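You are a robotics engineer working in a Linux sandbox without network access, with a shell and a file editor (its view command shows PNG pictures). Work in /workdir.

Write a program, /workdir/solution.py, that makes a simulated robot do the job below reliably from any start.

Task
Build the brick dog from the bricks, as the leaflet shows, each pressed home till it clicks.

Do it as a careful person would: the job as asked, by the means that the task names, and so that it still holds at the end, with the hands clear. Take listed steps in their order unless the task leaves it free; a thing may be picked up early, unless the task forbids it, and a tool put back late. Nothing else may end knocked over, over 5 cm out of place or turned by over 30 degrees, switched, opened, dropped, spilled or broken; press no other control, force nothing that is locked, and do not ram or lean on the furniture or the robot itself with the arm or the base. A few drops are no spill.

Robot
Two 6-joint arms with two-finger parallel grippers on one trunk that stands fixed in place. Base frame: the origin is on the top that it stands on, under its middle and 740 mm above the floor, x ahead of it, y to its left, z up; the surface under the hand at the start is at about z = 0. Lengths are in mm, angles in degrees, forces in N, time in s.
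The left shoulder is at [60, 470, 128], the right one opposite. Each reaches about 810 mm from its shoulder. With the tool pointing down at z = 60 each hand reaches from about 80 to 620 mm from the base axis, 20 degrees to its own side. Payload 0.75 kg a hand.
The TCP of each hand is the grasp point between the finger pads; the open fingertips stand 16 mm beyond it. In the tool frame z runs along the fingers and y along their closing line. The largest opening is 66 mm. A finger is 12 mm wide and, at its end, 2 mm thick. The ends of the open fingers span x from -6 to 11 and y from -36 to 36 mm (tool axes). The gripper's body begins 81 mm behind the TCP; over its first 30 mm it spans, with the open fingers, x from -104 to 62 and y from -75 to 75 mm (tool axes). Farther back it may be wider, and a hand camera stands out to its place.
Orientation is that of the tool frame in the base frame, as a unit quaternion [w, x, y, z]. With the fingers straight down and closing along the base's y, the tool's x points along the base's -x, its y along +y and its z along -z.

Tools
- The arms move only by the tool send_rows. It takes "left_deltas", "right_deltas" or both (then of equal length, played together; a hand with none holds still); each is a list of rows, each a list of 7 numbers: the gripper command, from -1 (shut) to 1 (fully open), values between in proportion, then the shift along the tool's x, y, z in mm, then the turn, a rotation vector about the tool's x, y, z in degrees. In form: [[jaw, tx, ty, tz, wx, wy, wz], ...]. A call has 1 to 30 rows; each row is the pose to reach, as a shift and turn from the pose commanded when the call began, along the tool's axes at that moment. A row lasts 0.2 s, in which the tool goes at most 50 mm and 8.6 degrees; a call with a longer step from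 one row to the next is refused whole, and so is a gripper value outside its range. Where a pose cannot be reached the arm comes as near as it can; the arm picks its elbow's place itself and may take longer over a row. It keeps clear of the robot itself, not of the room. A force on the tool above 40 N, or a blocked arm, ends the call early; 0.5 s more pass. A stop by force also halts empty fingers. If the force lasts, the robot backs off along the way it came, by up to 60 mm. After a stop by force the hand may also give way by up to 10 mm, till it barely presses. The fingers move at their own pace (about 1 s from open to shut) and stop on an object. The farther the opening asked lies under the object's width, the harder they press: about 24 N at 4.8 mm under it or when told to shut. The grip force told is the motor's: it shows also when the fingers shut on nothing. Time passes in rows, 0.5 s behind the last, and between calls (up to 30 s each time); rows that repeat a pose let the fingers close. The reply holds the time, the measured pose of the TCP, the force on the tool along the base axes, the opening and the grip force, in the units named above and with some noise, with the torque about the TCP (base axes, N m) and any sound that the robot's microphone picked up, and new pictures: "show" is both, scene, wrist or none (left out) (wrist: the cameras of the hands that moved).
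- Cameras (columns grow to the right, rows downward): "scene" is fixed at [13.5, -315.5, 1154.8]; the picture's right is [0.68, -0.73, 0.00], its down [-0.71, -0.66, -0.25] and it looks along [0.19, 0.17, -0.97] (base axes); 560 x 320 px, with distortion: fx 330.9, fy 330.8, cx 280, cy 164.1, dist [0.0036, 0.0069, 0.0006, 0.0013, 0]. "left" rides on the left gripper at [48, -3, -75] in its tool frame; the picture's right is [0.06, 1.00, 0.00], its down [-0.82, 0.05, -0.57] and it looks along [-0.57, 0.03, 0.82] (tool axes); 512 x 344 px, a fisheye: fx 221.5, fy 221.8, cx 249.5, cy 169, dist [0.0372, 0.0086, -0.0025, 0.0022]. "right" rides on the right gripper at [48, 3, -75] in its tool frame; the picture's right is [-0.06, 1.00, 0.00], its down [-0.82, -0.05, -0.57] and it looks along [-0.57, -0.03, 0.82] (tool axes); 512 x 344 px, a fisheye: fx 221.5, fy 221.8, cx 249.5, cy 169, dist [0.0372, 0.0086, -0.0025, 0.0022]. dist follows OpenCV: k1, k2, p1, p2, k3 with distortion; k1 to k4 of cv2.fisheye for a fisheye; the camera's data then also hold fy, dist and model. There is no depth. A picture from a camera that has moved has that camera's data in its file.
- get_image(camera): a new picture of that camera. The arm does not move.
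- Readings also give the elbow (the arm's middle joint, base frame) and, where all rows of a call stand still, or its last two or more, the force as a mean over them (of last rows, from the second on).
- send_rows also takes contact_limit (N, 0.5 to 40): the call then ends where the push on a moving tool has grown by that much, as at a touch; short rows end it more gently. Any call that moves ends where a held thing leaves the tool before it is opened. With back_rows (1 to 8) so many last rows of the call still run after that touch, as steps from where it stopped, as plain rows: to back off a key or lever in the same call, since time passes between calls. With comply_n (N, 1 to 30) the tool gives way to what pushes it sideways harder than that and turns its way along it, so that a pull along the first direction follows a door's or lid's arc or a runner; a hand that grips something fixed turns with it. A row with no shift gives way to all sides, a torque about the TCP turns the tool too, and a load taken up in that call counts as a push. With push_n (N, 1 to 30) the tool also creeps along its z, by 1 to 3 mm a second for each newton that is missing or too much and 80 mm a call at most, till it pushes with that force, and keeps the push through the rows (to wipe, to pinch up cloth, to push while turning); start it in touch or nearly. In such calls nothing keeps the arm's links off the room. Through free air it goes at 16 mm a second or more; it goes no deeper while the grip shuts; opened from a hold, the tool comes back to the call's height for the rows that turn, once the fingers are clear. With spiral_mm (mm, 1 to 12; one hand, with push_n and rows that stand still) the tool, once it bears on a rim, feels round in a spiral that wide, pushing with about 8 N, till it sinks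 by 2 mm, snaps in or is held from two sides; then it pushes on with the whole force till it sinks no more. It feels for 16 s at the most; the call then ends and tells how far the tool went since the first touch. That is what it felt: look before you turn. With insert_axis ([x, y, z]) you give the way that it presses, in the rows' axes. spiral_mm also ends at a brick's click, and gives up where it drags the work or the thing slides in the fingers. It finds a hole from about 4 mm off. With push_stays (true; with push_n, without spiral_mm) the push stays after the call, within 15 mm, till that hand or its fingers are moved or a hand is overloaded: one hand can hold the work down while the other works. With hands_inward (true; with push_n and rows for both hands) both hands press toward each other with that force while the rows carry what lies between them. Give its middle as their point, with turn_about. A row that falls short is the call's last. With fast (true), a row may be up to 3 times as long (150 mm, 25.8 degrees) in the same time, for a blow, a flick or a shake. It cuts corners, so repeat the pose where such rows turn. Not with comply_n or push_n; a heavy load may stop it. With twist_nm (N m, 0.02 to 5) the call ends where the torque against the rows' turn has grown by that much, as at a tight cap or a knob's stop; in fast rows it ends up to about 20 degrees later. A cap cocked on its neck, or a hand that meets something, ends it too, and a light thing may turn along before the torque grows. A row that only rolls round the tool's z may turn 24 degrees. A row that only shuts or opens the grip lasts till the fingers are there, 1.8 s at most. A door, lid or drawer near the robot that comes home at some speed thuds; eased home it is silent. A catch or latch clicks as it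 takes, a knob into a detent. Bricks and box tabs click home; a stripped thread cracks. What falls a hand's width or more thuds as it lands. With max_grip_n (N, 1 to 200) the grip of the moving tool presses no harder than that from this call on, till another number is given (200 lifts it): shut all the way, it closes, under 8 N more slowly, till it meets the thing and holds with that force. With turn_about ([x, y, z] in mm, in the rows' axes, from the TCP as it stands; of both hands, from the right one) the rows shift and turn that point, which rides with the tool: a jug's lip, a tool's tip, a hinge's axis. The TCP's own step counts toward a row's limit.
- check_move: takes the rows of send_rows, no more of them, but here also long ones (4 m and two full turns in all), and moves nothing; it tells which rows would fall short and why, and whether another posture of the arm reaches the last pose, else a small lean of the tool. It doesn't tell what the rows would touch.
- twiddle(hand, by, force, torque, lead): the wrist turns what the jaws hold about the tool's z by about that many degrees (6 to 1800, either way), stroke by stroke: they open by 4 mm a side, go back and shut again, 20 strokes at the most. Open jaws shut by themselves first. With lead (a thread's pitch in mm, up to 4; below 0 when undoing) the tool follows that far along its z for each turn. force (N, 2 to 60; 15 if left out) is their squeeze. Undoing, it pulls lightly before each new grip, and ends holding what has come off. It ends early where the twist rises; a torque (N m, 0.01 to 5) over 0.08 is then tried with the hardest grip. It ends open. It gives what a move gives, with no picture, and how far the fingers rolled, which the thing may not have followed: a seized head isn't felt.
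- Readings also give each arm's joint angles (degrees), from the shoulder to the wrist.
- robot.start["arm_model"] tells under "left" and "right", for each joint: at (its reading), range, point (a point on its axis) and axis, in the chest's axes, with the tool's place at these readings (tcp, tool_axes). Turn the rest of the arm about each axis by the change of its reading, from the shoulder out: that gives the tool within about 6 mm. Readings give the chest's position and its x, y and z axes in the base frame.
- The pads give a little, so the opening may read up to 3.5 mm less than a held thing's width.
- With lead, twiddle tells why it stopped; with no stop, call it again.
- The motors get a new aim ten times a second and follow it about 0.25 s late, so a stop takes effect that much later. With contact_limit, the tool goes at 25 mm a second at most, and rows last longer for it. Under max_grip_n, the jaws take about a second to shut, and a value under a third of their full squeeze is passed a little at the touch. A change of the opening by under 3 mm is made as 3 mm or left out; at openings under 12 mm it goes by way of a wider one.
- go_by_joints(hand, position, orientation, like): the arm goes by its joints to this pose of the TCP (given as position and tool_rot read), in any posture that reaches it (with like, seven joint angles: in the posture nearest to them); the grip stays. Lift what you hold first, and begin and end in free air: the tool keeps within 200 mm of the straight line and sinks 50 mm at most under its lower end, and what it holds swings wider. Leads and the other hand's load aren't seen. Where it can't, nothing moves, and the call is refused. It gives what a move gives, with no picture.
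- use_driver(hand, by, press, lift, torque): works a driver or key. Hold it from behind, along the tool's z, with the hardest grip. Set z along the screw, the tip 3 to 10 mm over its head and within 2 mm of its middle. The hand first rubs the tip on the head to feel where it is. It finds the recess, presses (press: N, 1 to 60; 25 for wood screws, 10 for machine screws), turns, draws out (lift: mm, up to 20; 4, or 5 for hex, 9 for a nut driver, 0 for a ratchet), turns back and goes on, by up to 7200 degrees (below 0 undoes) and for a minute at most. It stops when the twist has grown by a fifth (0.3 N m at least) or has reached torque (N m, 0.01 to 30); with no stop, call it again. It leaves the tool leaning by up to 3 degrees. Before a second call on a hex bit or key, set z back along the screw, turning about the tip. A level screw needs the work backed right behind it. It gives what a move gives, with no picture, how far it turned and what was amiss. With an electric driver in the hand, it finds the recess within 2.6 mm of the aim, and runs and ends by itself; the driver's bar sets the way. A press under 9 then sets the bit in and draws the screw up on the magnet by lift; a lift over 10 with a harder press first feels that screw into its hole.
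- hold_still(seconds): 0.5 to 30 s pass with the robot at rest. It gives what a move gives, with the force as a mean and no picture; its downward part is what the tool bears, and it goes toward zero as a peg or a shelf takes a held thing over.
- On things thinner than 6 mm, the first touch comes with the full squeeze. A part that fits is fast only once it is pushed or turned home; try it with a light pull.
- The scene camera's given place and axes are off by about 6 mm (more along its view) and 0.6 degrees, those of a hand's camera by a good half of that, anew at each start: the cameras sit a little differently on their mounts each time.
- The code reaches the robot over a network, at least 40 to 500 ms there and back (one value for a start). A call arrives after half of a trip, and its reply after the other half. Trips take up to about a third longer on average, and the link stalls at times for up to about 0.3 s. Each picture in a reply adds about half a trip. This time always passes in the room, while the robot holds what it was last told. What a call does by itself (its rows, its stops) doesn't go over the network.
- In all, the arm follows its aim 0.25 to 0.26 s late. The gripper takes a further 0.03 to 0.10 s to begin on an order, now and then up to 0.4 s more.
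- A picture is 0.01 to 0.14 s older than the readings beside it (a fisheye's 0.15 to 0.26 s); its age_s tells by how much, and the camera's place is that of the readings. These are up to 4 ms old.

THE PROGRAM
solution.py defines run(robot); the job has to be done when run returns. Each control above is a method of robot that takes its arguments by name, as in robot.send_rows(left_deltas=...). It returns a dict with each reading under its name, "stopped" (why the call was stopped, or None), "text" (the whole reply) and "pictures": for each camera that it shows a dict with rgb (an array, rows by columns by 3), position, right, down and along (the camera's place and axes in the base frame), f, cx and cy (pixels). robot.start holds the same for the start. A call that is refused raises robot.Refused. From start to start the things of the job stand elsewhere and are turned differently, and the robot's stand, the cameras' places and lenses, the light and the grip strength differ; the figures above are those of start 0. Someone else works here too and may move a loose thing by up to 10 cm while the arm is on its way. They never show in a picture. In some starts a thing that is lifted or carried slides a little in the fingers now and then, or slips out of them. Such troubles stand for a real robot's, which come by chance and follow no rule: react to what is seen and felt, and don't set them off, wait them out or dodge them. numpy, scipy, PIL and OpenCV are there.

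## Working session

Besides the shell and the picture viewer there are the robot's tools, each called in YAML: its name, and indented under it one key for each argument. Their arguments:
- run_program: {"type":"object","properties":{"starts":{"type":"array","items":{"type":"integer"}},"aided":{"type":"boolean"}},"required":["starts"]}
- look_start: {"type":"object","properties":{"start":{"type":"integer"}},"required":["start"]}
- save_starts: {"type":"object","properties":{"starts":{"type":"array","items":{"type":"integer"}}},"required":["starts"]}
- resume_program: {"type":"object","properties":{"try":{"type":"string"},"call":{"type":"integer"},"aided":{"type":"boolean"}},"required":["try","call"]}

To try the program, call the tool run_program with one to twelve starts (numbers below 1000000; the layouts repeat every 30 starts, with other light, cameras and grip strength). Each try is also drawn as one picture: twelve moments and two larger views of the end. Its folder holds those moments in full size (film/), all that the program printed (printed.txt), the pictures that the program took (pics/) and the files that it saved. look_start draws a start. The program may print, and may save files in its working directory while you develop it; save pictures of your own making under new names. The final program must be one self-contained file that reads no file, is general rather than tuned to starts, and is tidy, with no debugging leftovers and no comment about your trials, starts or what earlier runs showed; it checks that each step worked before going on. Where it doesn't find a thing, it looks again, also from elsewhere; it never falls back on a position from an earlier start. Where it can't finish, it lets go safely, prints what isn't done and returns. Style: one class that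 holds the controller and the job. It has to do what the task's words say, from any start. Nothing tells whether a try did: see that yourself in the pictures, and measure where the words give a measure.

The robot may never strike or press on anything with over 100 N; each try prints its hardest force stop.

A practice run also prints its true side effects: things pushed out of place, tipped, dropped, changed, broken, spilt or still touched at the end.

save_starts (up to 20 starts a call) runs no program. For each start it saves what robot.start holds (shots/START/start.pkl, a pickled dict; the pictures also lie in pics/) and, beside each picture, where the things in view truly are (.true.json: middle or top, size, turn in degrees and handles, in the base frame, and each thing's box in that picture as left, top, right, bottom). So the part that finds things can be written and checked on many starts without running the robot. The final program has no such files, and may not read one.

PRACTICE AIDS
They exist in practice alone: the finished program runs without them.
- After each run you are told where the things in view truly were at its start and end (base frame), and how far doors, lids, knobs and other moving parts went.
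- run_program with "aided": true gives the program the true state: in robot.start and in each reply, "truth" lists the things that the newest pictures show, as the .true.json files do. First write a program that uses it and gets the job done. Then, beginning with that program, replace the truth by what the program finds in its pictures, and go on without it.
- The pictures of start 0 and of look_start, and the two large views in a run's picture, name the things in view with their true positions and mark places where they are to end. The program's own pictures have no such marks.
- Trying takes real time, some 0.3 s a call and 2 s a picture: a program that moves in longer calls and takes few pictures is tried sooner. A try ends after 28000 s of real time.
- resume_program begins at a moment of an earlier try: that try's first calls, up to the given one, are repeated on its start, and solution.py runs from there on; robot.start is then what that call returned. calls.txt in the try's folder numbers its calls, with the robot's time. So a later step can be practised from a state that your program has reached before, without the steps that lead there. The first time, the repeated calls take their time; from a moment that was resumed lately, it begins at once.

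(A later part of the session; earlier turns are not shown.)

```bash
cd /workdir && cat src/v0*.py src/k0*.py
```

```text
import cv2
import numpy as np
from types import SimpleNamespace as Record
from functools import lru_cache
from itertools import product
from scipy.ndimage import gaussian_filter
from scipy.spatial import ConvexHull
from scipy.spatial.transform import Rotation

PITCH, BRICK, PLATE, GAP = 16.0, 19.2, 6.4, 0.1
STUD_HEIGHT, STUD_RADIUS, STUD_BORE, SLOPE_LIP = 4.3, 4.7, 2.9, 4.0
KINDS = {
    'base': ('green', 12, 6, PLATE, 'box'),
    'red round': ('red', 2, 2, BRICK, 'round'),
    'white 2x4': ('white', 4, 2, BRICK, 'box'),
    'white 2x8': ('white', 8, 2, BRICK, 'box'),
    'white 1x2': ('white', 1, 2, BRICK, 'box'),
    'orange 2x2': ('orange', 2, 2, BRICK, 'box'),
    'orange 2x3': ('orange', 3, 2, BRICK, 'box'),
    'orange 2x4': ('orange', 4, 2, BRICK, 'box'),
    'orange slope': ('orange', 2, 2, BRICK, 'slope'),
    'black 2x3': ('black', 3, 2, BRICK, 'box'),
    'black round': ('black', 2, 2, PLATE, 'round'),
    'black slope': ('black', 2, 2, BRICK, 'slope'),
    'blue plate': ('blue', 3, 2, PLATE, 'box'),
}

COLOURS = {
    'wood': (1.0, 1.0, 1.0), 'green': (0.04, 0.58, 0.22), 'white': (1.3, 1.9, 3.3), 'orange': (1.3, 0.42, 0.035),
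    'red': (0.66, 0.045, 0.035), 'blue': (0.02, 0.15, 1.38), 'black': (0.04, 0.052, 0.085),
}
GLARE = (0.53, 1.0, 2.3)
CHANNEL = {name: i for i, name in enumerate(COLOURS)}
TABLE_LOW, TABLE_STEP, TABLE_SIZE = np.array([-3.6, -3.6, -5.0]), np.array([0.05, 0.05, 0.25]), np.array([144, 144, 28])

def pose(position=(0, 0, 0), rotation=None):
    T = np.eye(4)
    T[:3, 3] = position
    if rotation is not None:
        T[:3, :3] = rotation
    return T

def turn(x=0.0, y=0.0, z=0.0):
    return Rotation.from_rotvec([x, y, z], degrees=True).as_matrix()

def flat(x, y, z, yaw):
    return pose((x, y, z), turn(z=yaw))

def inverse(T):
    return pose(-T[:3, :3].T @ T[:3, 3], T[:3, :3].T)

def apply(T, points):
    return points @ T[:3, :3].T + T[:3, 3]

def from_twist(v):
    return pose(v[:3], turn(*v[3:]))

def to_twist(T):
    return np.r_[T[:3, 3], Rotation.from_matrix(T[:3, :3]).as_rotvec(degrees=True)]

def unit(v):
    return v / np.maximum(np.linalg.norm(v, axis=-1, keepdims=True), 1e-9)

def project(view, p):
    x, y, z = p[..., 0], p[..., 1], p[..., 2]
    k = view.dist
    if view.fisheye:
        r = np.hypot(x, y) + 1e-9
        a = np.arctan2(r, z)
        a2 = a * a
        s = a * (1 + a2 * (k[0] + a2 * (k[1] + a2 * (k[2] + a2 * k[3])))) / r
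        u, v = x * s, y * s
    else:
        z = np.maximum(z, 1.0)
        x, y = x / z, y / z
        r2 = np.minimum(x * x + y * y, 4.0)
        s = 1 + r2 * (k[0] + r2 * (k[1] + r2 * k[4]))
        u = x * s + 2 * k[2] * x * y + k[3] * (r2 + 2 * x * x)
        v = y * s + k[2] * (r2 + 2 * y * y) + 2 * k[3] * x * y
    return np.stack([view.K[0, 0] * u + view.K[0, 2], view.K[1, 1] * v + view.K[1, 2]], -1)

def rays(view, uv):
    undistort = cv2.fisheye.undistortPoints if view.fisheye else cv2.undistortPoints
    n = undistort(np.asarray(uv, float).reshape(-1, 1, 2), view.K, view.dist).reshape(-1, 2)
    return unit(np.c_[n, np.ones(len(n))])

def colour_cell(relative):
    l = np.log(relative)
    key = np.stack([l[..., 0] - l[..., 1], l[..., 2] - l[..., 1], l.mean(-1)], -1)
    cell = np.clip(((key - TABLE_LOW) / TABLE_STEP).astype(int), 0, TABLE_SIZE - 1)
    return np.ravel_multi_index(tuple(np.moveaxis(cell, -1, 0)), TABLE_SIZE)

@lru_cache(None)
def colour_table():
    rng, count, layers = np.random.default_rng(0), 200000, []
    for name, albedo in COLOURS.items():
        wood = name == 'wood'
        light = np.where(rng.random(count) < (0.8 if wood else 0.5), rng.normal(0, 0.3, count), rng.normal(-0.8, 0.55, count))
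        shade = np.exp(light[:, None] + np.minimum(light, 0.3)[:, None] * np.array([-0.1, 0, 0.16] if name != 'black' else [-0.04, 0, 0.04]))
        gloss = np.exp(np.minimum(rng.normal(-4.5, 1.2 if wood else 2.1, count) + light, -1.7 if wood else 0.5))
        value = shade * albedo + gloss[:, None] * GLARE
        value *= np.exp(rng.normal(0, 0.05, (count, 1)) * [-0.5, 0, 1] + rng.normal(0, 0.02, (count, 3)))
        value = np.maximum(value + rng.normal(0, 0.003, (count, 3)) * [0.5, 1, 2.5], 0) + np.array([0.001, 0.002, 0.005])
        cells = np.bincount(colour_cell(value), minlength=TABLE_SIZE.prod()).reshape(TABLE_SIZE).astype(np.float32)
        layers.append((gaussian_filter(cells, 0.7) + 0.02 * gaussian_filter(cells, (3, 3, 1.5)) + 1e-5) * (3 if wood else 1))
    table = np.stack(layers, -1).reshape(-1, len(COLOURS))
    return table / table.sum(1, keepdims=True)

def colour_maps(view):
    linear = (cv2.GaussianBlur(view.rgb.astype(np.float32), (0, 0), 0.6) / 255 + 0.02) ** 2.2
    x, y = np.meshgrid(np.arange(0, 520, 8.0), np.arange(-640, 400, 8.0))
    uv = project(view, apply(inverse(view.camera), np.c_[x.ravel(), y.ravel(), np.zeros(x.size)]))
    uv = np.vstack([uv, np.mgrid[130:390:8, 10:150:8].reshape(2, -1).T]) if view.fisheye else uv
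    pixels = sample(linear, uv[sample(view.usable, uv, cv2.INTER_NEAREST) > 0])
    pixels = pixels[pixels[:, 1] > 0.03]
    chroma = np.log(pixels[:, ::2] / pixels[:, 1:2])
    centre = np.log([1.9, 0.4])
    for radius in (0.35, 0.2, 0.15):
        near = np.linalg.norm(chroma - centre, axis=1) < radius
        if near.sum() < 10:
            break
        centre = np.median(chroma[near], 0)
    level = np.median(pixels[near, 1]) if near.any() else 0.18
    wood = level * np.exp([centre[0], 0, centre[1]])
    chances = colour_table()[colour_cell(linear / wood)]
    return [np.ascontiguousarray(chances[..., k]) for k in range(len(COLOURS))]

def make_view(picture, camera=None):
    axes = np.array([picture['right'], picture['down'], picture['along']], float).T
    view = Record(rgb=np.ascontiguousarray(picture['rgb'][..., :3]), fisheye=picture.get('model') == 'fisheye',
                  dist=np.array(picture.get('dist', np.zeros(5)), float),
                  K=np.array([[picture['f'], 0, picture['cx']], [0, picture.get('fy', picture['f']), picture['cy']], [0, 0, 1.0]]),
                  camera=pose(picture['position'], Rotation.from_matrix(axes).as_matrix()) if camera is None else camera)
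    tone = cv2.GaussianBlur(np.sqrt(view.rgb.astype(np.float32) + 8) * 20, (0, 0), 0.6)
    view.gx = cv2.Scharr(tone, cv2.CV_32F, 1, 0) / 32
    view.gy = cv2.Scharr(tone, cv2.CV_32F, 0, 1) / 32
    h, w = view.rgb.shape[:2]
    view.usable = np.zeros((h, w), np.uint8)
    view.usable[2:-2, 2:-2] = 1
    if view.fisheye:
        v, u = np.mgrid[:h, :w]
        view.usable[np.hypot(u - picture['cx'], v - picture['cy']) > 255] = 0
    view.colour = colour_maps(view)
    return view

def sample(image, uv, mode=cv2.INTER_LINEAR):
    if uv.size == 0:
        return np.zeros(uv.shape[:-1] + image.shape[2:], image.dtype)
    grid = uv.reshape(-1, uv.shape[-2], 2).astype(np.float32)
    out = cv2.remap(image, grid, None, mode, borderMode=cv2.BORDER_CONSTANT)
    return out.reshape(uv.shape[:-1] + image.shape[2:])

def ring(radius, z, count):
    a = (np.arange(count) + 0.5) * 2 * np.pi / count
    out = np.c_[np.cos(a), np.sin(a), np.zeros(count)]
    return out * radius + [0, 0, z], np.c_[-out[:, 1], out[:, 0], out[:, 2]], out

def line(a, b, spacing=1.6):
    a, b = np.array(a, float), np.array(b, float)
    length = np.linalg.norm(b - a)
    count = max(1, int((length - 2) / spacing))
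    s = (length / 2 + (np.arange(count) - (count - 1) / 2) * spacing) / length
    return a + s[:, None] * (b - a), np.tile((b - a) / length, (count, 1))

@lru_cache(None)
def shape(kind):
    colour, nx, ny, height, form = KINDS[kind]
    a, b = nx * PITCH / 2 - GAP, ny * PITCH / 2 - GAP
    studs = np.array([[(i - (nx - 1) / 2) * PITCH, (j - (ny - 1) / 2) * PITCH, height]
                      for i in range(1 if form == 'slope' else nx) for j in range(ny)])
    planes = [[0, 0, 1, height], [0, 0, -1, 0]]
    if form == 'round':
        edges = [ring(a, z, 60)[:2] for z in (0, height)]
        planes += [[*n, a] for n in ring(a, 0, 24)[2]]
        corners = np.vstack([ring(a, z, 24)[0] for z in (0, height)])
    else:
        side = [(-a, 0), (a, 0), (a, height), (-a, height)]
        planes += [[1, 0, 0, a], [-1, 0, 0, a], [0, 1, 0, b], [0, -1, 0, b]]
        if form == 'slope':
            side[2:3] = [(a, SLOPE_LIP), (0, height)]
            n = unit(np.array([height - SLOPE_LIP, 0, a]))
            planes.append([*n, n[2] * height])
        edges = [line((x, -b, z), (x, b, z)) for x, z in side]
        edges += [line((p[0], y, p[1]), (q[0], y, q[1])) for y in (-b, b) for p, q in zip(side, side[1:] + side[:1])]
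        corners = np.array([(x, y, z) for x, z in side for y in (-b, b)])
    tags = [np.zeros(sum(len(e[0]) for e in edges), int)]
    for stud in studs:
        for tag, (radius, z, count) in enumerate([(STUD_RADIUS, STUD_HEIGHT, 12), (STUD_BORE, STUD_HEIGHT, 10), (STUD_RADIUS, 0, 12)], 1):
            p, t, _ = ring(radius, z, count)
            edges.append((p + stud, t)); tags.append(np.full(count, tag))
    return Record(kind=kind, colour=colour, form=form, height=height, half=np.array([a, b]), studs=studs, corners=corners,
                  planes=np.array(planes, float), points=np.vstack([e[0] for e in edges]),
                  tangents=np.vstack([e[1] for e in edges]), tags=np.concatenate(tags))

def behind_solid(planes, points, eye, margin=0.15):
    at_point = points @ planes[:, :3].T - planes[:, 3] + margin
    at_eye = planes[:, :3] @ eye - planes[:, 3] + margin
    slope = at_eye - at_point
    s = -at_point / np.where(np.abs(slope) < 1e-9, 1e-9, slope)
    enter = np.where(slope < 0, s, 0).max(1)
    leave = np.where(slope >= 0, s, 1).min(1)
    return np.maximum(enter, 0) < np.minimum(leave, 1)

def behind_studs(studs, points, eye):
    ray = eye - points
    rise = np.maximum(ray[:, 2], 1e-6)
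    low = np.maximum((studs[0, 2] - points[:, 2]) / rise, 0)
    high = (studs[0, 2] + STUD_HEIGHT - 0.1 - points[:, 2]) / rise
    hidden = np.zeros(len(points), bool)
    i = np.flatnonzero(high > low)
    to_stud = studs[None, :, :2] - points[i, None, :2]
    d = ray[i, None, :2]
    s = np.clip((to_stud * d).sum(2) / ((d * d).sum(2) + 1e-9), low[i, None], high[i, None])
    hidden[i] = (((to_stud - s[..., None] * d) ** 2).sum(2) < (STUD_RADIUS - 0.1) ** 2).any(1)
    return hidden

def visible_edges(view, T, parts, covers=(), studs=True):
    """parts, covers: (shape, pose in the model's frame); T: model to camera."""
    eye = inverse(T)[:3, 3]
    points, tangents, owner, tags = [], [], [], []
    for index, (s, place) in enumerate(parts):
        use = (s.tags == 0) | studs
        p, t, g = s.points[use], s.tangents[use], s.tags[use]
        if s.form == 'round':
            e = apply(inverse(place), eye)
            for sign in (-1, 1):
                angle = np.arctan2(e[1], e[0]) + sign * np.arccos(min(1, s.half[0] / (np.hypot(*e[:2]) + 1e-9)))
                x, y = s.half[0] * np.cos(angle), s.half[0] * np.sin(angle)
                lp, lt = line((x, y, 0), (x, y, s.height))
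                p, t, g = np.vstack([p, lp]), np.vstack([t, lt]), np.r_[g, np.zeros(len(lp), int)]
        points.append(apply(place, p)); tangents.append(t @ place[:3, :3].T)
        owner.append(np.full(len(p), index)); tags.append(g)
    points, tangents, owner, tags = np.vstack(points), np.vstack(tangents), np.concatenate(owner), np.concatenate(tags)
    keep = np.flatnonzero(sample(view.usable, project(view, apply(T, points)), cv2.INTER_NEAREST) > 0)
    for s, place in list(parts)[::-1] + list(covers):
        back = inverse(place)
        p, e = apply(back, points[keep]), apply(back, eye)
        hidden = behind_solid(s.planes, p, e)
        if len(s.studs):
            hidden |= behind_studs(s.studs, p, e)
        keep = keep[~hidden]
    return Record(points=points[keep], tangents=tangents[keep], owner=owner[keep], tags=tags[keep])

def linearise(view, T, edges):
    p = apply(T, edges.points)
    uv = project(view, p)
    J = np.stack([(project(view, p + 0.01 * T[:3, k]) - uv) / 0.01 for k in range(3)], -1)
    t = unit(np.einsum('nij,nj->ni', J, edges.tangents))
    normal = np.c_[-t[:, 1], t[:, 0]]
    row = np.einsum('ni,nij->nj', normal, J)
    return uv, normal, np.c_[row, np.cross(edges.points, row) * np.pi / 180]

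def edge_strength(view, uv, normal):
    gx, gy = sample(view.gx, uv), sample(view.gy, uv)
    across = ((gx * normal[..., :1] + gy * normal[..., 1:]) ** 2).sum(-1)
    total = (gx * gx + gy * gy).sum(-1) + 1e-6
    return np.sqrt(across) * across / total

def nearest_edges(view, uv, normal, reach):
    s = np.arange(-reach - 1, reach + 1.01, 0.5)
    g = edge_strength(view, uv[:, None] + s[:, None] * normal[:, None], normal[:, None])
    mid = g[:, 1:-1]
    peak = (mid >= g[:, :-2]) & (mid > g[:, 2:])
    merit = peak * mid / (mid + 8) * np.exp(-0.5 * (s[1:-1] / (0.7 * reach)) ** 2)
    k = merit.argmax(1); i = np.arange(len(k))
    a, b, c = g[i, k], g[i, k + 1], g[i, k + 2]
    offset = s[k + 1] + 0.5 * np.clip((a - c) / (2 * np.minimum(a - 2 * b + c, -1e-6)), -0.5, 0.5)
    return offset, (merit[i, k] > 0) * b * b / (b * b + 25)

def fit_edges(view, T, parts, covers, spread, reaches=(4, 4, 3, 3, 2, 2, 1.5, 1.5, 1.5)):
    """Fits the model to the picture's edges. 'free' and H give the fit without the prior, for the filter."""
    start, stiffness = T, np.diag(1 / np.array(spread, float) ** 2)
    edges = visible_edges(view, T, parts, covers)
    if len(edges.points) < 20:
        return Record(T=T, match=0.0, count=0, uv=np.zeros((0, 2)))
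    for reach in reaches:
        uv, normal, A = linearise(view, T, edges)
        offset, trust = nearest_edges(view, uv, normal, reach)
        step, H = solve_step(A, offset, trust, stiffness, to_twist(inverse(start) @ T), reach)
        T = T @ from_twist(step)
    merit = trust * np.exp(-0.5 * ((offset - A @ step) / 0.5) ** 2)
    H = H - stiffness + np.eye(6) / 15 ** 2
    free = T @ from_twist(np.linalg.solve(H, stiffness @ to_twist(inverse(start) @ T)))
    return Record(T=T, free=free, H=H, match=float(merit.mean()), count=len(merit), uv=uv, merit=merit, edges=edges)

def first_colour(parts, eye, directions):
    nearest, colour = np.full(len(directions), np.inf), np.zeros(len(directions), int)
    for s, place in parts:
        back = inverse(place)
        at_eye = s.planes[:, :3] @ apply(back, eye) - s.planes[:, 3]
        slope = directions @ back[:3, :3].T @ s.planes[:, :3].T
        reach = -at_eye / np.where(np.abs(slope) < 1e-9, 1e-9, slope)
        enter, leave = np.where(slope < 0, reach, 0).max(1), np.where(slope >= 0, reach, np.inf).min(1)
        hit = (enter < leave) & (enter < nearest)
        nearest[hit], colour[hit] = enter[hit], CHANNEL.get(s.colour, -1)
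    return colour

def colour_borders(view, T, parts, covers=()):
    edges = visible_edges(view, T, parts, covers, studs=False)
    eye = inverse(T)[:3, 3]
    side = unit(np.cross(edges.points - eye, edges.tangents)) * 0.8
    plus, minus = (first_colour(list(parts) + list(covers), eye, edges.points + s - eye) for s in (side, -side))
    keep = (plus != minus) & (plus >= 0) & (minus >= 0)
    return Record(points=edges.points[keep], tangents=edges.tangents[keep], plus=plus[keep], minus=minus[keep])

def nearest_borders(view, uv, normal, borders, reach):
    width = 6
    s = np.arange(-reach - width, reach + width + 1.0)
    path = uv[:, None] + s[:, None] * normal[:, None]
    rows = np.arange(len(uv))
    chances = np.stack([sample(c, path) for c in view.colour]) * sample(view.usable, path, cv2.INTER_NEAREST)
    ahead, behind = chances[borders.plus, rows], chances[borders.minus, rows]
    total = np.cumsum(np.c_[np.zeros(len(uv)), ahead - behind], 1)
    k = np.arange(width, len(s) - width + 1)
    merit = np.minimum(total[:, k + width] - total[:, k], total[:, k] * -1 + total[:, k - width]) / width
    place = s[k] - 0.5
    best = (merit * np.exp(-0.5 * (place / (1.2 * reach)) ** 2)).argmax(1)
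    return place[best], np.clip(merit[rows, best], 0, 1)

def solve_step(A, offset, trust, stiffness, drift, reach):
    step = np.zeros(6)
    for scale in (reach, reach / 2, reach / 3):
        w = trust / (1 + ((offset - A @ step) / scale) ** 2) ** 2
        H = A.T @ (A * w[:, None]) + stiffness
        step = np.linalg.solve(H, A.T @ (w * offset) - stiffness @ drift)
    return step, H

def fit_borders(view, T, parts, covers=(), spread=(10, 10, 5, 2, 2, 5), reaches=(30, 20, 12, 8, 5, 5)):
    start, stiffness = T, np.diag(1 / np.array(spread, float) ** 2)
    for index, reach in enumerate(reaches):
        if index % 2 == 0:
            borders = colour_borders(view, T, parts, covers)
        if len(borders.points) < 8:
            return Record(T=T, match=0.0)
        uv, normal, A = linearise(view, T, borders)
        offset, trust = nearest_borders(view, uv, normal, borders, reach)
        step, _ = solve_step(A, offset, trust / reach, stiffness, to_twist(inverse(start) @ T), reach)
        T = T @ from_twist(step)
    return Record(T=T, match=float(np.mean(trust * np.exp(-0.5 * ((offset - A @ step) / 2) ** 2))))

TIP_FRONT, TIP_BACK, TIP_OUTER = (8.0, -0.07, 16.0), (-1.8, -0.07, 16.0), (8.0, 1.6, 16.0)
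ROOT_BACK, ROOT_OUTER = (-27.7, 7.1, -55.0), (18.0, 24.3, -35.0)
FINGER_HULLS = (
    [(8.6, 0.1, 16.6), (-2.6, 0.1, 16.6), (8.6, 2.3, 16.6), (-2.6, 2.3, 16.6), (-29, 6.5, -55), (23, 3, -48), (21, 31, -48), (-29, 40, -55)],
    [(x, y, z) for x, z in ((17, -27), (31, -34), (40, -60), (-30, -60)) for y in (4, 90)],
)

@lru_cache(None)
def finger_shapes():
    shapes = []
    for corners in FINGER_HULLS:
        for side in (-1, 1):
            faces = np.unique(ConvexHull(np.array(corners, float) * [1, side, 1]).equations.round(5), axis=0)
            shapes.append((Record(planes=faces * [1, 1, 1, -1], studs=(), colour='finger'), side))
    return shapes

def finger_covers(tool, width):
    return [(s, tool @ pose((0, side * width / 2, 0))) for s, side in finger_shapes()]

def fit_fingers(view, T, width):
    lines = [line(TIP_FRONT, TIP_BACK, 0.4)]
    for tip, root in ((TIP_BACK, ROOT_BACK), (TIP_OUTER, ROOT_OUTER)):
        lines.append(line(tip, np.add(tip, 0.8 * np.subtract(root, tip))))
    points, tangents = (np.vstack([l[k] for l in lines]) for k in (0, 1))
    points = points + [0, width / 2, 0]
    edges = Record(points=np.vstack([points, points * [1, -1, 1]]), tangents=np.vstack([tangents, tangents * [1, -1, 1]]))
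    stiffness, fits = np.diag(1 / np.array([8, 8, 8, 0.3, 0.3, 0.3]) ** 2), []
    for shift in [(x, y, z) for x in (-5, 0, 5) for y in (-3, 3) for z in (-7, 0, 7)]:
        guess = T @ pose(shift)
        for reach in (10, 10, 8, 6, 4, 3, 2, 2, 1.5):
            uv, normal, A = linearise(view, guess, edges)
            offset, trust = nearest_edges(view, uv, normal, reach)
            step, _ = solve_step(A, offset, trust, stiffness, to_twist(inverse(T) @ guess), reach)
            guess = guess @ from_twist(step)
        fits.append(Record(T=guess, match=float(np.mean(trust * np.exp(-0.5 * ((offset - A @ step) / 0.5) ** 2)))))
    return max(fits, key=lambda f: f.match)

JOINTS = [0, 1, 3, 4, 5, 6]
OPENING, WRIST, STRETCH = 66.0, 200.0, 602.0
DOWN = np.diag([-1.0, 1.0, -1.0])

def quaternion_pose(position, q):
    return pose(position, Rotation.from_quat([q[1], q[2], q[3], q[0]]).as_matrix())

def heading(T):
    return np.degrees(np.arctan2(T[1, 0], T[0, 0]))

def wrap(angle, period=360.0):
    return (angle + period / 2) % period - period / 2

def make_chain(data, chest):
    points = apply(chest, np.array(data['point'], float)[JOINTS])
    axes = unit(np.array(data['axis'], float)[JOINTS] @ chest[:3, :3].T)
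    crosses = np.array([np.cross(np.eye(3), a) for a in axes])
    tool = chest @ pose(data['tcp'], Rotation.from_matrix(np.array(data['tool_axes'], float).T).as_matrix())
    return Record(points=points, axes=axes, crosses=crosses, tool=tool, shoulder=points[1],
                  at=np.array(data['at'], float)[JOINTS], limits=np.array(data['range'], float)[JOINTS])

def forward(chain, q):
    R, p, points, axes = np.eye(3), np.zeros(3), np.empty((6, 3)), np.empty((6, 3))
    for k, angle in enumerate(np.radians(q - chain.at)):
        points[k], axes[k] = R @ chain.points[k] + p, R @ chain.axes[k]
        R = R @ (np.eye(3) + np.sin(angle) * chain.crosses[k] + (1 - np.cos(angle)) * chain.crosses[k] @ chain.crosses[k])
        p = points[k] - R @ chain.points[k]
    T = pose(p, R) @ chain.tool
    return T, np.vstack([np.cross(axes, T[:3, 3] - points).T * np.pi / 180, axes.T])

def pose_gap(target, T):
    return np.r_[target[:3, 3] - T[:3, 3], Rotation.from_matrix(target[:3, :3] @ T[:3, :3].T).as_rotvec(degrees=True)]

def solve_joints(chain, target, seed=None):
    if seed is None:
        def bearing(T):
            return np.degrees(np.arctan2(*(T[:3, 3] - chain.shoulder)[1::-1]))
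        seed = np.array([chain.at[0], 0, 90, 0, 90, 0.0])
        seed[0] = wrap(seed[0] + (bearing(target) - bearing(chain.tool)) * chain.axes[0, 2])
        T, J = forward(chain, seed)
        seed[5] = wrap(heading(target) - heading(T)) * np.sign(J[5, 5])
    q = np.array(seed, float)
    for _ in range(30):
        T, J = forward(chain, q)
        gap = pose_gap(target, T)
        if np.abs(gap).max() < 0.002:
            return q
        step = np.linalg.solve(J.T @ J + 1e-4 * np.eye(6), J.T @ gap)
        q += step * min(1.0, 20 / np.abs(step).max())
    return None
```

```bash
cd /workdir && cat src/d0.py src/g0.py src/p0.py src/dev_tail.py
```

```text
COMPASS = np.c_[np.cos(np.arange(24) * np.pi / 12), np.sin(np.arange(24) * np.pi / 12)]
FAMILIES = (('white', 'black'), ('orange',), ('red',), ('blue',))

def symmetry(kind):
    s = shape(kind)
    return 360 if s.form == 'slope' else 90 if s.half[0] == s.half[1] else 180

@lru_cache(None)
def hull_points(kind):
    s = shape(kind)
    return np.vstack([s.corners] + [stud + ring(STUD_RADIUS, STUD_HEIGHT, 6)[0] for stud in s.studs])

def finger_hulls(width):
    return [(np.array(hull, float) + [0, width / 2, 0]) * [1, side, 1] for hull in FINGER_HULLS for side in (-1, 1)]

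def shadow_mask(view, hulls):
    mask, back = np.zeros(view.usable.shape, np.uint8), inverse(view.camera)
    for corners in hulls:
        for face in apply(back, corners)[ConvexHull(corners).simplices]:
            border = np.vstack([np.linspace(a, b, 8) for a, b in zip(face, np.roll(face, -1, 0))])
            if border[:, 2].max() > 0:
                cv2.fillPoly(mask, [project(view, border).round().astype(np.int32)], 1)
    return mask

def on_level(view, uv, z):
    directions, eye = rays(view, uv) @ view.camera[:3, :3].T, view.camera[:3, 3]
    return eye + directions * ((z - eye[2]) / np.minimum(directions[:, 2:], -0.05))

def is_below(view, point):
    eye = view.camera[:3, 3]
    return np.linalg.norm(point[:2] - eye[:2]) < 1.25 * eye[2] + 20

def patches(view, colours, hidden, widest=None):
    """Outlines of what has one of the colours; with widest (px), without the parts that are wider than that."""
    chance = sum(view.colour[CHANNEL[c]] for c in colours)
    mask = cv2.morphologyEx((chance > 0.5).astype(np.uint8), cv2.MORPH_CLOSE, np.ones((3, 3)))
    mask &= view.usable & (hidden == 0)
    if widest:
        core = cv2.distanceTransform(np.pad(mask, 1, mode='edge'), cv2.DIST_L2, 5)[1:-1, 1:-1] > widest / 2
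        mask &= cv2.distanceTransform(1 - core.astype(np.uint8), cv2.DIST_L2, 5) > widest * 0.54 + 1
    mask = cv2.morphologyEx(mask, cv2.MORPH_OPEN, np.ones((3, 3)))
    return [c for c in cv2.findContours(mask, cv2.RETR_EXTERNAL, cv2.CHAIN_APPROX_NONE)[0] if cv2.contourArea(c) > 30]

def sheets(view, hidden):
    """Outlines of white things that are larger than any brick."""
    return [c for c in patches(view, ('white',), hidden) if np.ptp(on_level(view, c, 0), axis=0).max() > 190]

def sheet_feet(view, hidden):
    """Where standing sheets meet the table, as x and the span of y."""
    bare = view.colour[CHANNEL['wood']] * (hidden == 0)
    for outline in sheets(view, hidden):
        points = on_level(view, outline, 0)
        before = project(view, apply(inverse(view.camera), points - [7, 0, 0]))
        foot = points[(points[:, 0] < np.percentile(points[:, 0], 3) + 12) & (sample(bare, before) > 0.5)]
        if len(foot) > 40 and np.ptp(foot[:, 1]) > 70 and foot[:, 0].min() > 400:
            yield np.median(foot[:, 0]), foot[:, 1].min(), foot[:, 1].max()

def blobs(view, hidden):
    hidden = cv2.drawContours(hidden.copy(), sheets(view, hidden), -1, 1, cv2.FILLED)
    blocked = cv2.dilate(hidden | (1 - view.usable), np.ones((3, 3), np.uint8))
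    for colours in FAMILIES:
        for contour in patches(view, colours, hidden, 70 * view.K[0, 0] / (view.camera[2, 3] - BRICK)):
            u, v = contour[:, 0].T
            hull = cv2.convexHull(contour)
            moments = cv2.moments(hull)
            shares = {c: view.colour[CHANNEL[c]][v, u].mean() for c in colours}
            yield Record(colours=colours, shares=shares, outline=hull[:, 0].astype(float), cut=blocked[v, u].mean(),
                         centre=np.array([moments['m10'], moments['m01']]) / moments['m00'])

def outline_guesses(view, blob, kind):
    """Poses on the table whose silhouette fits the blob, with the misfit in mm."""
    s = shape(kind)
    centre = on_level(view, blob.centre, s.height / 2 + 1)[0] * [1, 1, 0]
    yaws = np.arange(0, symmetry(kind), 3.0)
    back = inverse(view.camera)
    uv = project(view, apply(back, np.array([hull_points(kind) @ turn(z=yaw).T for yaw in yaws]) + centre))
    J = (project(view, apply(back, centre + np.eye(3)[:2])) - project(view, apply(back, centre))).T
    size = np.sqrt(abs(np.linalg.det(J)))
    gaps = (blob.outline @ COMPASS.T).max(0) - (uv @ COMPASS.T).max(1) - (1.2 if s.colour == 'black' else 0.3)
    shifts = np.linalg.lstsq(COMPASS @ J, gaps.T, rcond=None)[0].T
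    rest = gaps - shifts @ (COMPASS @ J).T
    misfit = np.sqrt(rest.var(1) + 0.3 * rest.mean(1) ** 2) / size
    if s.form == 'round':
        chosen = range(0, len(yaws), 5)
    else:
        chosen = np.flatnonzero((misfit <= np.roll(misfit, 1)) & (misfit < np.roll(misfit, -1)))
        chosen = sorted(chosen, key=lambda k: misfit[k])[:4 if s.form == 'slope' else 2]
    return [Record(kind=kind, misfit=misfit[k], size=size, place=flat(*(centre[:2] + shifts[k]), 0, yaws[k])) for k in chosen]

def identify(view, blob, covers, spread):
    guesses = [g for kind in KINDS if KINDS[kind][0] in blob.colours for g in outline_guesses(view, blob, kind)]
    blob.misfits = {g.kind: g.misfit for g in sorted(guesses, key=lambda g: -g.misfit)}
    least = min(blob.misfits.values())
    guesses = [g for g in guesses if g.misfit < min(least + 1.5, 2.8 + 0.03 * shape(g.kind).half[0])]
    for g in guesses:
        s, T = shape(g.kind), inverse(view.camera) @ g.place
        reach = max(3, 2.5 * g.size)
        g.fit = fit_edges(view, T, [(s, np.eye(4))], [(c, inverse(g.place) @ p) for c, p in covers], spread, (reach, reach, 3, 2, 2, 1.5, 1.5))
        g.score = (g.fit.match - 0.15) * g.fit.count ** 0.45 - 0.5 * g.misfit + blob.shares[s.colour]
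    return sorted((g for g in guesses if g.fit.match > 0.4), key=lambda g: -g.score)

def plate_guess(view, hidden):
    """Where a rectangle of the base plate's size covers the most green and the least bare table."""
    free = (hidden == 0) & (view.usable > 0)
    green = np.argwhere(free & (view.colour[CHANNEL['green']] > 0.7))[:, ::-1]
    if len(green) < 300:
        return None
    centre, span = np.median(on_level(view, green[::5], PLATE), 0), np.arange(-240, 241, 3.0)
    grid = np.stack(np.meshgrid(span, span, indexing='ij'), -1)
    worth = ((view.colour[CHANNEL['green']] - view.colour[CHANNEL['wood']]) * free).astype(np.float32)
    best = None
    for yaw in np.arange(0, 180, 3.0):
        points = grid @ turn(z=yaw)[:, :2].T + centre
        sums = cv2.boxFilter(sample(worth, project(view, apply(inverse(view.camera), points))), -1, (33, 65), borderType=cv2.BORDER_CONSTANT)
        k = np.unravel_index(sums.argmax(), sums.shape)
        if best is None or sums[k] > best.share:
            best = Record(share=sums[k], x=points[k][0], y=points[k][1], yaw=yaw)
    return best

TIP = np.array([3.0, 0.0, 16.0])
BODY_BOXES = (((-35, 35), (-78, 78), (-110, -68)), ((35, 64), (-14, 14), (-100, -62)),
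              ((-118, -30), (-28, 28), (-160, -85)), ((-40, 40), (-40, 40), (-245, -110)))
LEAFLET_LEAN = 21.0

def down(x, y, z, yaw):
    return pose((x, y, z), turn(z=yaw) @ DOWN)

def raised(T, lift):
    return pose((0, 0, lift)) @ T

def turned_about(T, pivot, rotation):
    return pose(pivot, rotation) @ pose(-np.asarray(pivot)) @ T

def box_surface(spans, spacing):
    axes = [np.linspace(low, high, int((high - low) / spacing) + 2) for low, high in spans]
    points = np.stack(np.meshgrid(*axes), -1).reshape(-1, 3)
    return points[np.isclose(points[..., None], np.array(spans)).any((1, 2))]

@lru_cache(None)
def hand_parts():
    corners = np.array(FINGER_HULLS[0])
    tip, root = corners[[0, 1, 3, 2]], corners[[5, 4, 7, 6]]
    rims = [tip + (root - tip) * s for s in np.linspace(0, 1.1, 13) ** 1.5]
    finger = np.vstack([rim + (np.roll(rim, 1, 0) - rim) * s for rim in rims for s in (0, 1 / 3, 2 / 3)])
    return finger, np.vstack([box_surface(spans, 22) for spans in BODY_BOXES])

def hand_points(width):
    finger, body = hand_parts()
    finger = finger + [0, width / 2, 0]
    return np.vstack([finger, finger * [1, -1, 1], body])

def solid(place, half, top, rounding=0.0):
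    """An upright box with rounded sides that reaches down without end."""
    return Record(back=inverse(place), half=np.array(half, float), top=top, rounding=rounding)

def part_solids(s, place):
    rounding = s.half[0] if s.form == 'round' else 0.0
    studs = solid(place @ pose(s.studs.mean(0)), np.ptp(s.studs[:, :2], axis=0) / 2 + STUD_RADIUS, STUD_HEIGHT, STUD_RADIUS)
    return [solid(place, s.half, s.height, rounding), studs]

def leaflet_solid(x, y_from, y_to):
    return solid(pose((x - 3, (y_from + y_to) / 2, 0), turn(y=LEAFLET_LEAN)) @ pose((100, 0, 0)), (100, (y_to - y_from) / 2 + 5), 300)

def distances(solids, points):
    """Signed distance from each point to the nearest solid."""
    back = np.array([s.back for s in solids])
    rounding, top = np.array([[s.rounding, s.top] for s in solids]).T[..., None]
    local = points @ back[:, :3, :3].transpose(0, 2, 1) + back[:, None, :3, 3]
    x, y = np.moveaxis(np.abs(local[..., :2]) - np.array([s.half for s in solids])[:, None], -1, 0) + rounding
    side = np.hypot(np.maximum(x, 0), np.maximum(y, 0)) + np.minimum(np.maximum(x, y), 0) - rounding
    above = local[..., 2] - top
    return (np.hypot(np.maximum(side, 0), np.maximum(above, 0)) + np.minimum(np.maximum(side, above), 0)).min(0)

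def clearance(solids, tool, points):
    """Least room round points that ride on the tool; those far from the fingertips need more."""
    return float((distances(solids, apply(tool, points)) - 0.05 * np.clip(TIP[2] - points[:, 2], 0, 120)).min())

@lru_cache(None)
def grasps(kind):
    """Ways to hold an upright brick, the most upright first. Only from the level ones can it be set on studs."""
    s, ways = shape(kind), []
    skews = (0,) if s.form == 'round' else (0, 24, -24)
    for yaw, skew in product(range(0, 360, 15 if s.form == 'round' else 90), skews):
        across = 1 if yaw % 180 == 0 or s.form == 'round' else 0
        width = 2 * s.half[across]
        span = width + (7 + 0.1 * width) * bool(skew)
        if span > 50 or (s.form == 'slope' and across == 0):
            continue
        for pitch, roll in product((0, 8, -8, 16, -16, 24, -24, 32, -32), (0, 5, -5, 10, -10)):
            dip = 5.6 * abs(np.sin(np.radians(pitch))) + width / 2 * abs(np.sin(np.radians(roll)))
            height = 7.5 + 0.5 * dip if s.height == BRICK else 2.0 + 0.7 * dip
            if height > s.height - 2.2:
                continue
            centre = pose((-5.5 if s.form == 'slope' else 0, 0, height + 3))
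            tool, held = (centre @ down(0, 0, 0, yaw + k * skew) @ pose(rotation=turn(y=pitch) @ turn(x=k * roll)) @ pose([0, 0, 3] - TIP)
                          for k in (1, 0))
            cost = (pitch / 12) ** 2 + abs(roll) * 0.8 + (width > 40) + 0.5 * (yaw % 90 != 0) + (width < 20) + 7 * bool(skew)
            ways.append(Record(tool=tool, held=held, width=width, span=span, cost=cost, level=roll == skew == 0))
    return sorted(ways, key=lambda way: way.cost)

LEAFLET = (  # piece; its middle in studs from the plate's middle, toward the nose and to the side; its level in plates; its turn
    ('white 2x4', -4, 0, 1, 90), ('white 2x4', 2, 0, 1, 90), ('red round', 5, 0, 1, 0),
    ('orange 2x2', -4, 0, 4, 0), ('orange 2x2', 2, 0, 4, 0),
    ('white 2x8', -1, 0, 7, 0),
    ('orange 2x3', 1.5, 0, 10, 0), ('black 2x3', -1.5, 0, 10, 0), ('orange 2x2', -4, 0, 10, 0),
    ('blue plate', 1.5, 0, 13, 0), ('orange slope', -4, 0, 13, 0),
    ('white 2x4', 2, 0, 14, 0), ('white 1x2', -4.5, 0, 16, 0),
    ('orange 2x4', 1, 0, 17, 90), ('black round', 3, 0, 17, 0),
    ('orange 2x2', 1, 0, 20, 0),
    ('black slope', 1, -2, 20, -90), ('black slope', 1, 2, 20, 90),
)

def leaflet_steps():
    """The steps, each with the direction that leads away from a piece already beside it."""
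    steps = []
    for number, (kind, x, y, level, yaw) in enumerate(LEAFLET):
        step = Record(number=number, kind=kind, site=flat(x * PITCH, y * PITCH, level * PLATE, yaw), away=np.zeros(2),
                      clicked=False, pushes=0)
        for other in steps:
            offset = step.site[:3, 3] - other.site[:3, 3]
            span = sum(np.abs(s.site[:2, :2]) @ shape(s.kind).half for s in (step, other))
            if offset[2] == 0 and (np.abs(offset[:2]) < span + 1).all():
                step.away = unit(offset[:2])
        steps.append(step)
    return steps

def lying_of(step, gap):
    """How a piece lies that is off its site by gap: at worst aside, and on average shifted and above."""
    studs = shape(step.kind).studs * [1, 1, 0]
    moved = apply(gap, studs) - studs
    return Record(aside=np.linalg.norm(moved[:, :2], axis=1).max(), shift=step.site[:2, :2] @ moved[:, :2].mean(0),
                  above=moved[:, 2].mean(), gap=gap)

import pickle, time, traceback
np.set_printoptions(suppress=True, precision=2, linewidth=160)
def brief(r):
    return [l[:230] for l in r['text'].split('\n') if not l.startswith(('left_','right_','chest','t:','truth','right joints','left joints','stops so far'))]
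OUT=open('dev.txt','w')
class Dev(BrickDog):
    def __init__(self, robot):
        self.log=[]; self.t=0; self.calls=0; self.truth={}; self.forces=[]
        super().__init__(robot)
    def say(self,*a): print('[%d %.0f]'%(self.calls,self.t),*a,file=OUT,flush=True)
    def read(self, reply):
        super().read(reply); self.t=reply['t']; self.reply=reply; self.calls+=1
        b=brief(reply)
        if self.calls>1 and (b and b!=['heard: click'] or reply['stopped']): self.say('  reply',reply['stopped'],b)
    def look(self, arm):
        if arm.hand not in self.pictures:
            self.pictures[arm.hand]=self.robot.get_image(camera=arm.hand)['pictures'][arm.hand]; self.calls+=1
        p=dict(self.pictures[arm.hand]); v=super().look(arm)
        p['rgb']=cv2.imencode('.png',p['rgb'])[1]
        self.log.append(dict(picture=p,camera=v.camera.copy(),hand=arm.hand,q=arm.q.copy(),tool=self.tool(arm),mount=arm.mount,width=arm.width,t=self.t,call=self.calls,fits=[],
                             held=arm.held and arm.held.kind,grip=getattr(arm,'grip',None),who=[f.name for f in traceback.extract_stack()[-4:-1]],
                             dog=self.dog and (self.place_of(self.dog),len(self.dog.parts)),truth=self.reply.get('truth')))
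        return v
    def measure(self, arm, view, thing, T, slack=None):
        f=super().measure(arm, view, thing, T, slack)
        self.log[-1]['fits'].append((thing.kind,f.match,f.count,f.T,f.uv.astype(np.float32))); return f
    def update(self, arm, view, thing, fit):
        before=self.state[thing.slots].copy(); ok=super().update(arm, view, thing, fit)
        self.log[-1]['camera']=view.camera.copy()
        if not ok: self.say('  rejected',thing.kind,round(fit.match,2),fit.count,to_twist(inverse(self.place_of(thing))@view.camera@fit.T))
        elif thing is self.dog and np.abs(before-self.state[thing.slots]).max()>5: self.say('  dog moved',before,self.state[thing.slots])
        return ok
    def allowed(self,arm,target):
        r=super().allowed(arm,target); self.refused=getattr(self,'refused',0)+(not r); return r
    def report(self,trouble): self.say('SETBACK',trouble)
    def check_grip(self,arm,view):
        g=arm.grip; f=super().check_grip(arm,view); d=to_twist(arm.grip@inverse(g)); d[:3]=arm.grip[:3,3]-g[:3,3]
        self.log[-1]['fits'].append(('held',f.match,f.count,f.T,f.uv.astype(np.float32)))
        if np.abs(d).max()>1.2 or f.match<.45: self.say('  grip %.2f %d'%(f.match,f.count),d)
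        return f
    def take_stock(self,arm,site,looseness=1.0):
        l=super().take_stock(arm,site,looseness)
        if not self.dog_seen: self.say('  UNSEEN dog',[(f[0],round(f[1],2),f[2]) for f in self.log[-1]['fits']])
        if l.above<9: self.say('  lying aside %.2f above %.2f'%(l.aside,l.above),to_twist(l.gap),'F',arm.push,'n',getattr(self,'tries',0),'m %.2f %.2f'%(self.log[-1]['fits'][0][1],self.log[-1]['fits'][-1][1]))
        return l
    def press(self,arm,above,first,most):
        self.forces=[]; z=self.tool(arm)[2,3]; c=self.clicks; r=super().press(arm,above,first,most); self.say('  press',self.clicks>c,' '.join('%.0f/%.1f'%(f,z-h) for f,h in self.forces)); return r
    def play(self,arm,path,show=False):
        r=super().play(arm,path,show); self.forces.append((arm.push,float(self.tool(arm)[2,3]))); return r
    def touch_down(self,arm,target,beside):
        c=self.calls; super().touch_down(arm,target,beside); self.tries=self.calls-c-1
    def plan_pick(self,things,step=None):
        p=super().plan_pick(things,step); T=p.way.tool
        self.say('plan',p.thing.kind,self.state[p.thing.slots],p.arm.hand,'cost %.1f/%.1f'%(p.cost,p.way.cost),'yaw %d'%heading(T),'z',T[:3,2],'refused',getattr(self,'refused',0)); return p
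    def put_down(self,arm,step): self.say('put down'); super().put_down(arm,step); self.say('  at',self.state[self.loose[-1].slots])
    def attach(self,arm,step,site):
        r=super().attach(arm,step,site)
        if r: self.say('DONE',step.number,step.kind,step.clicked,arm.hand)
        return r
    def look_at(self,centre,heights,twist=0,arms=None): self.say('look at',centre[:2],heights[0]); return super().look_at(centre,heights,twist,arms)
    def survey(self):
        super().survey(); self.say('SURVEYED',sorted(t.kind for t in self.loose if t.known),'unknown',sum(not t.known for t in self.loose))
    def standing(self,arm,step):
        l=super().standing(arm,step); self.say('TOP PRESS standing',l and to_twist(l.gap)); return l
    def is_gone(self,view,hidden,thing):
        g=super().is_gone(view,hidden,thing)
        if g and thing.known: self.say('  gone',thing.kind,self.state[thing.slots],thing.noticed)
        return g
    def settle(self,arm,target,tolerance,tries=4):
        c=self.calls; r=super().settle(arm,target,tolerance,tries)
        if self.calls-c>2 or not r: self.say('  settle',r,self.calls-c,pose_gap(target,self.tool(arm)))
        return r
    def inventory(self):
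        return [(t.kind if t.known else t.colours,self.state[t.slots].round(1).tolist(),round(t.detail,2),{k:round(v,2) for k,v in t.votes.items()}) for t in self.loose]
    def save(self):
        pickle.dump(dict(log=self.log,loose=self.inventory(),dog=self.dog and self.state[self.dog.slots],errors=[self.state[a.slots] for a in self.arms]),open('log.pkl','wb'))

def run(robot):
    J=Dev(robot); t0=time.process_time()
    try: J.build()
    except Exception: J.say(traceback.format_exc())
    finally: J.save()
    print('parts',J.dog and len(J.dog.parts)-1,'clicks',J.clicks,'t',J.t,'cpu %.0f'%(time.process_time()-t0))
```

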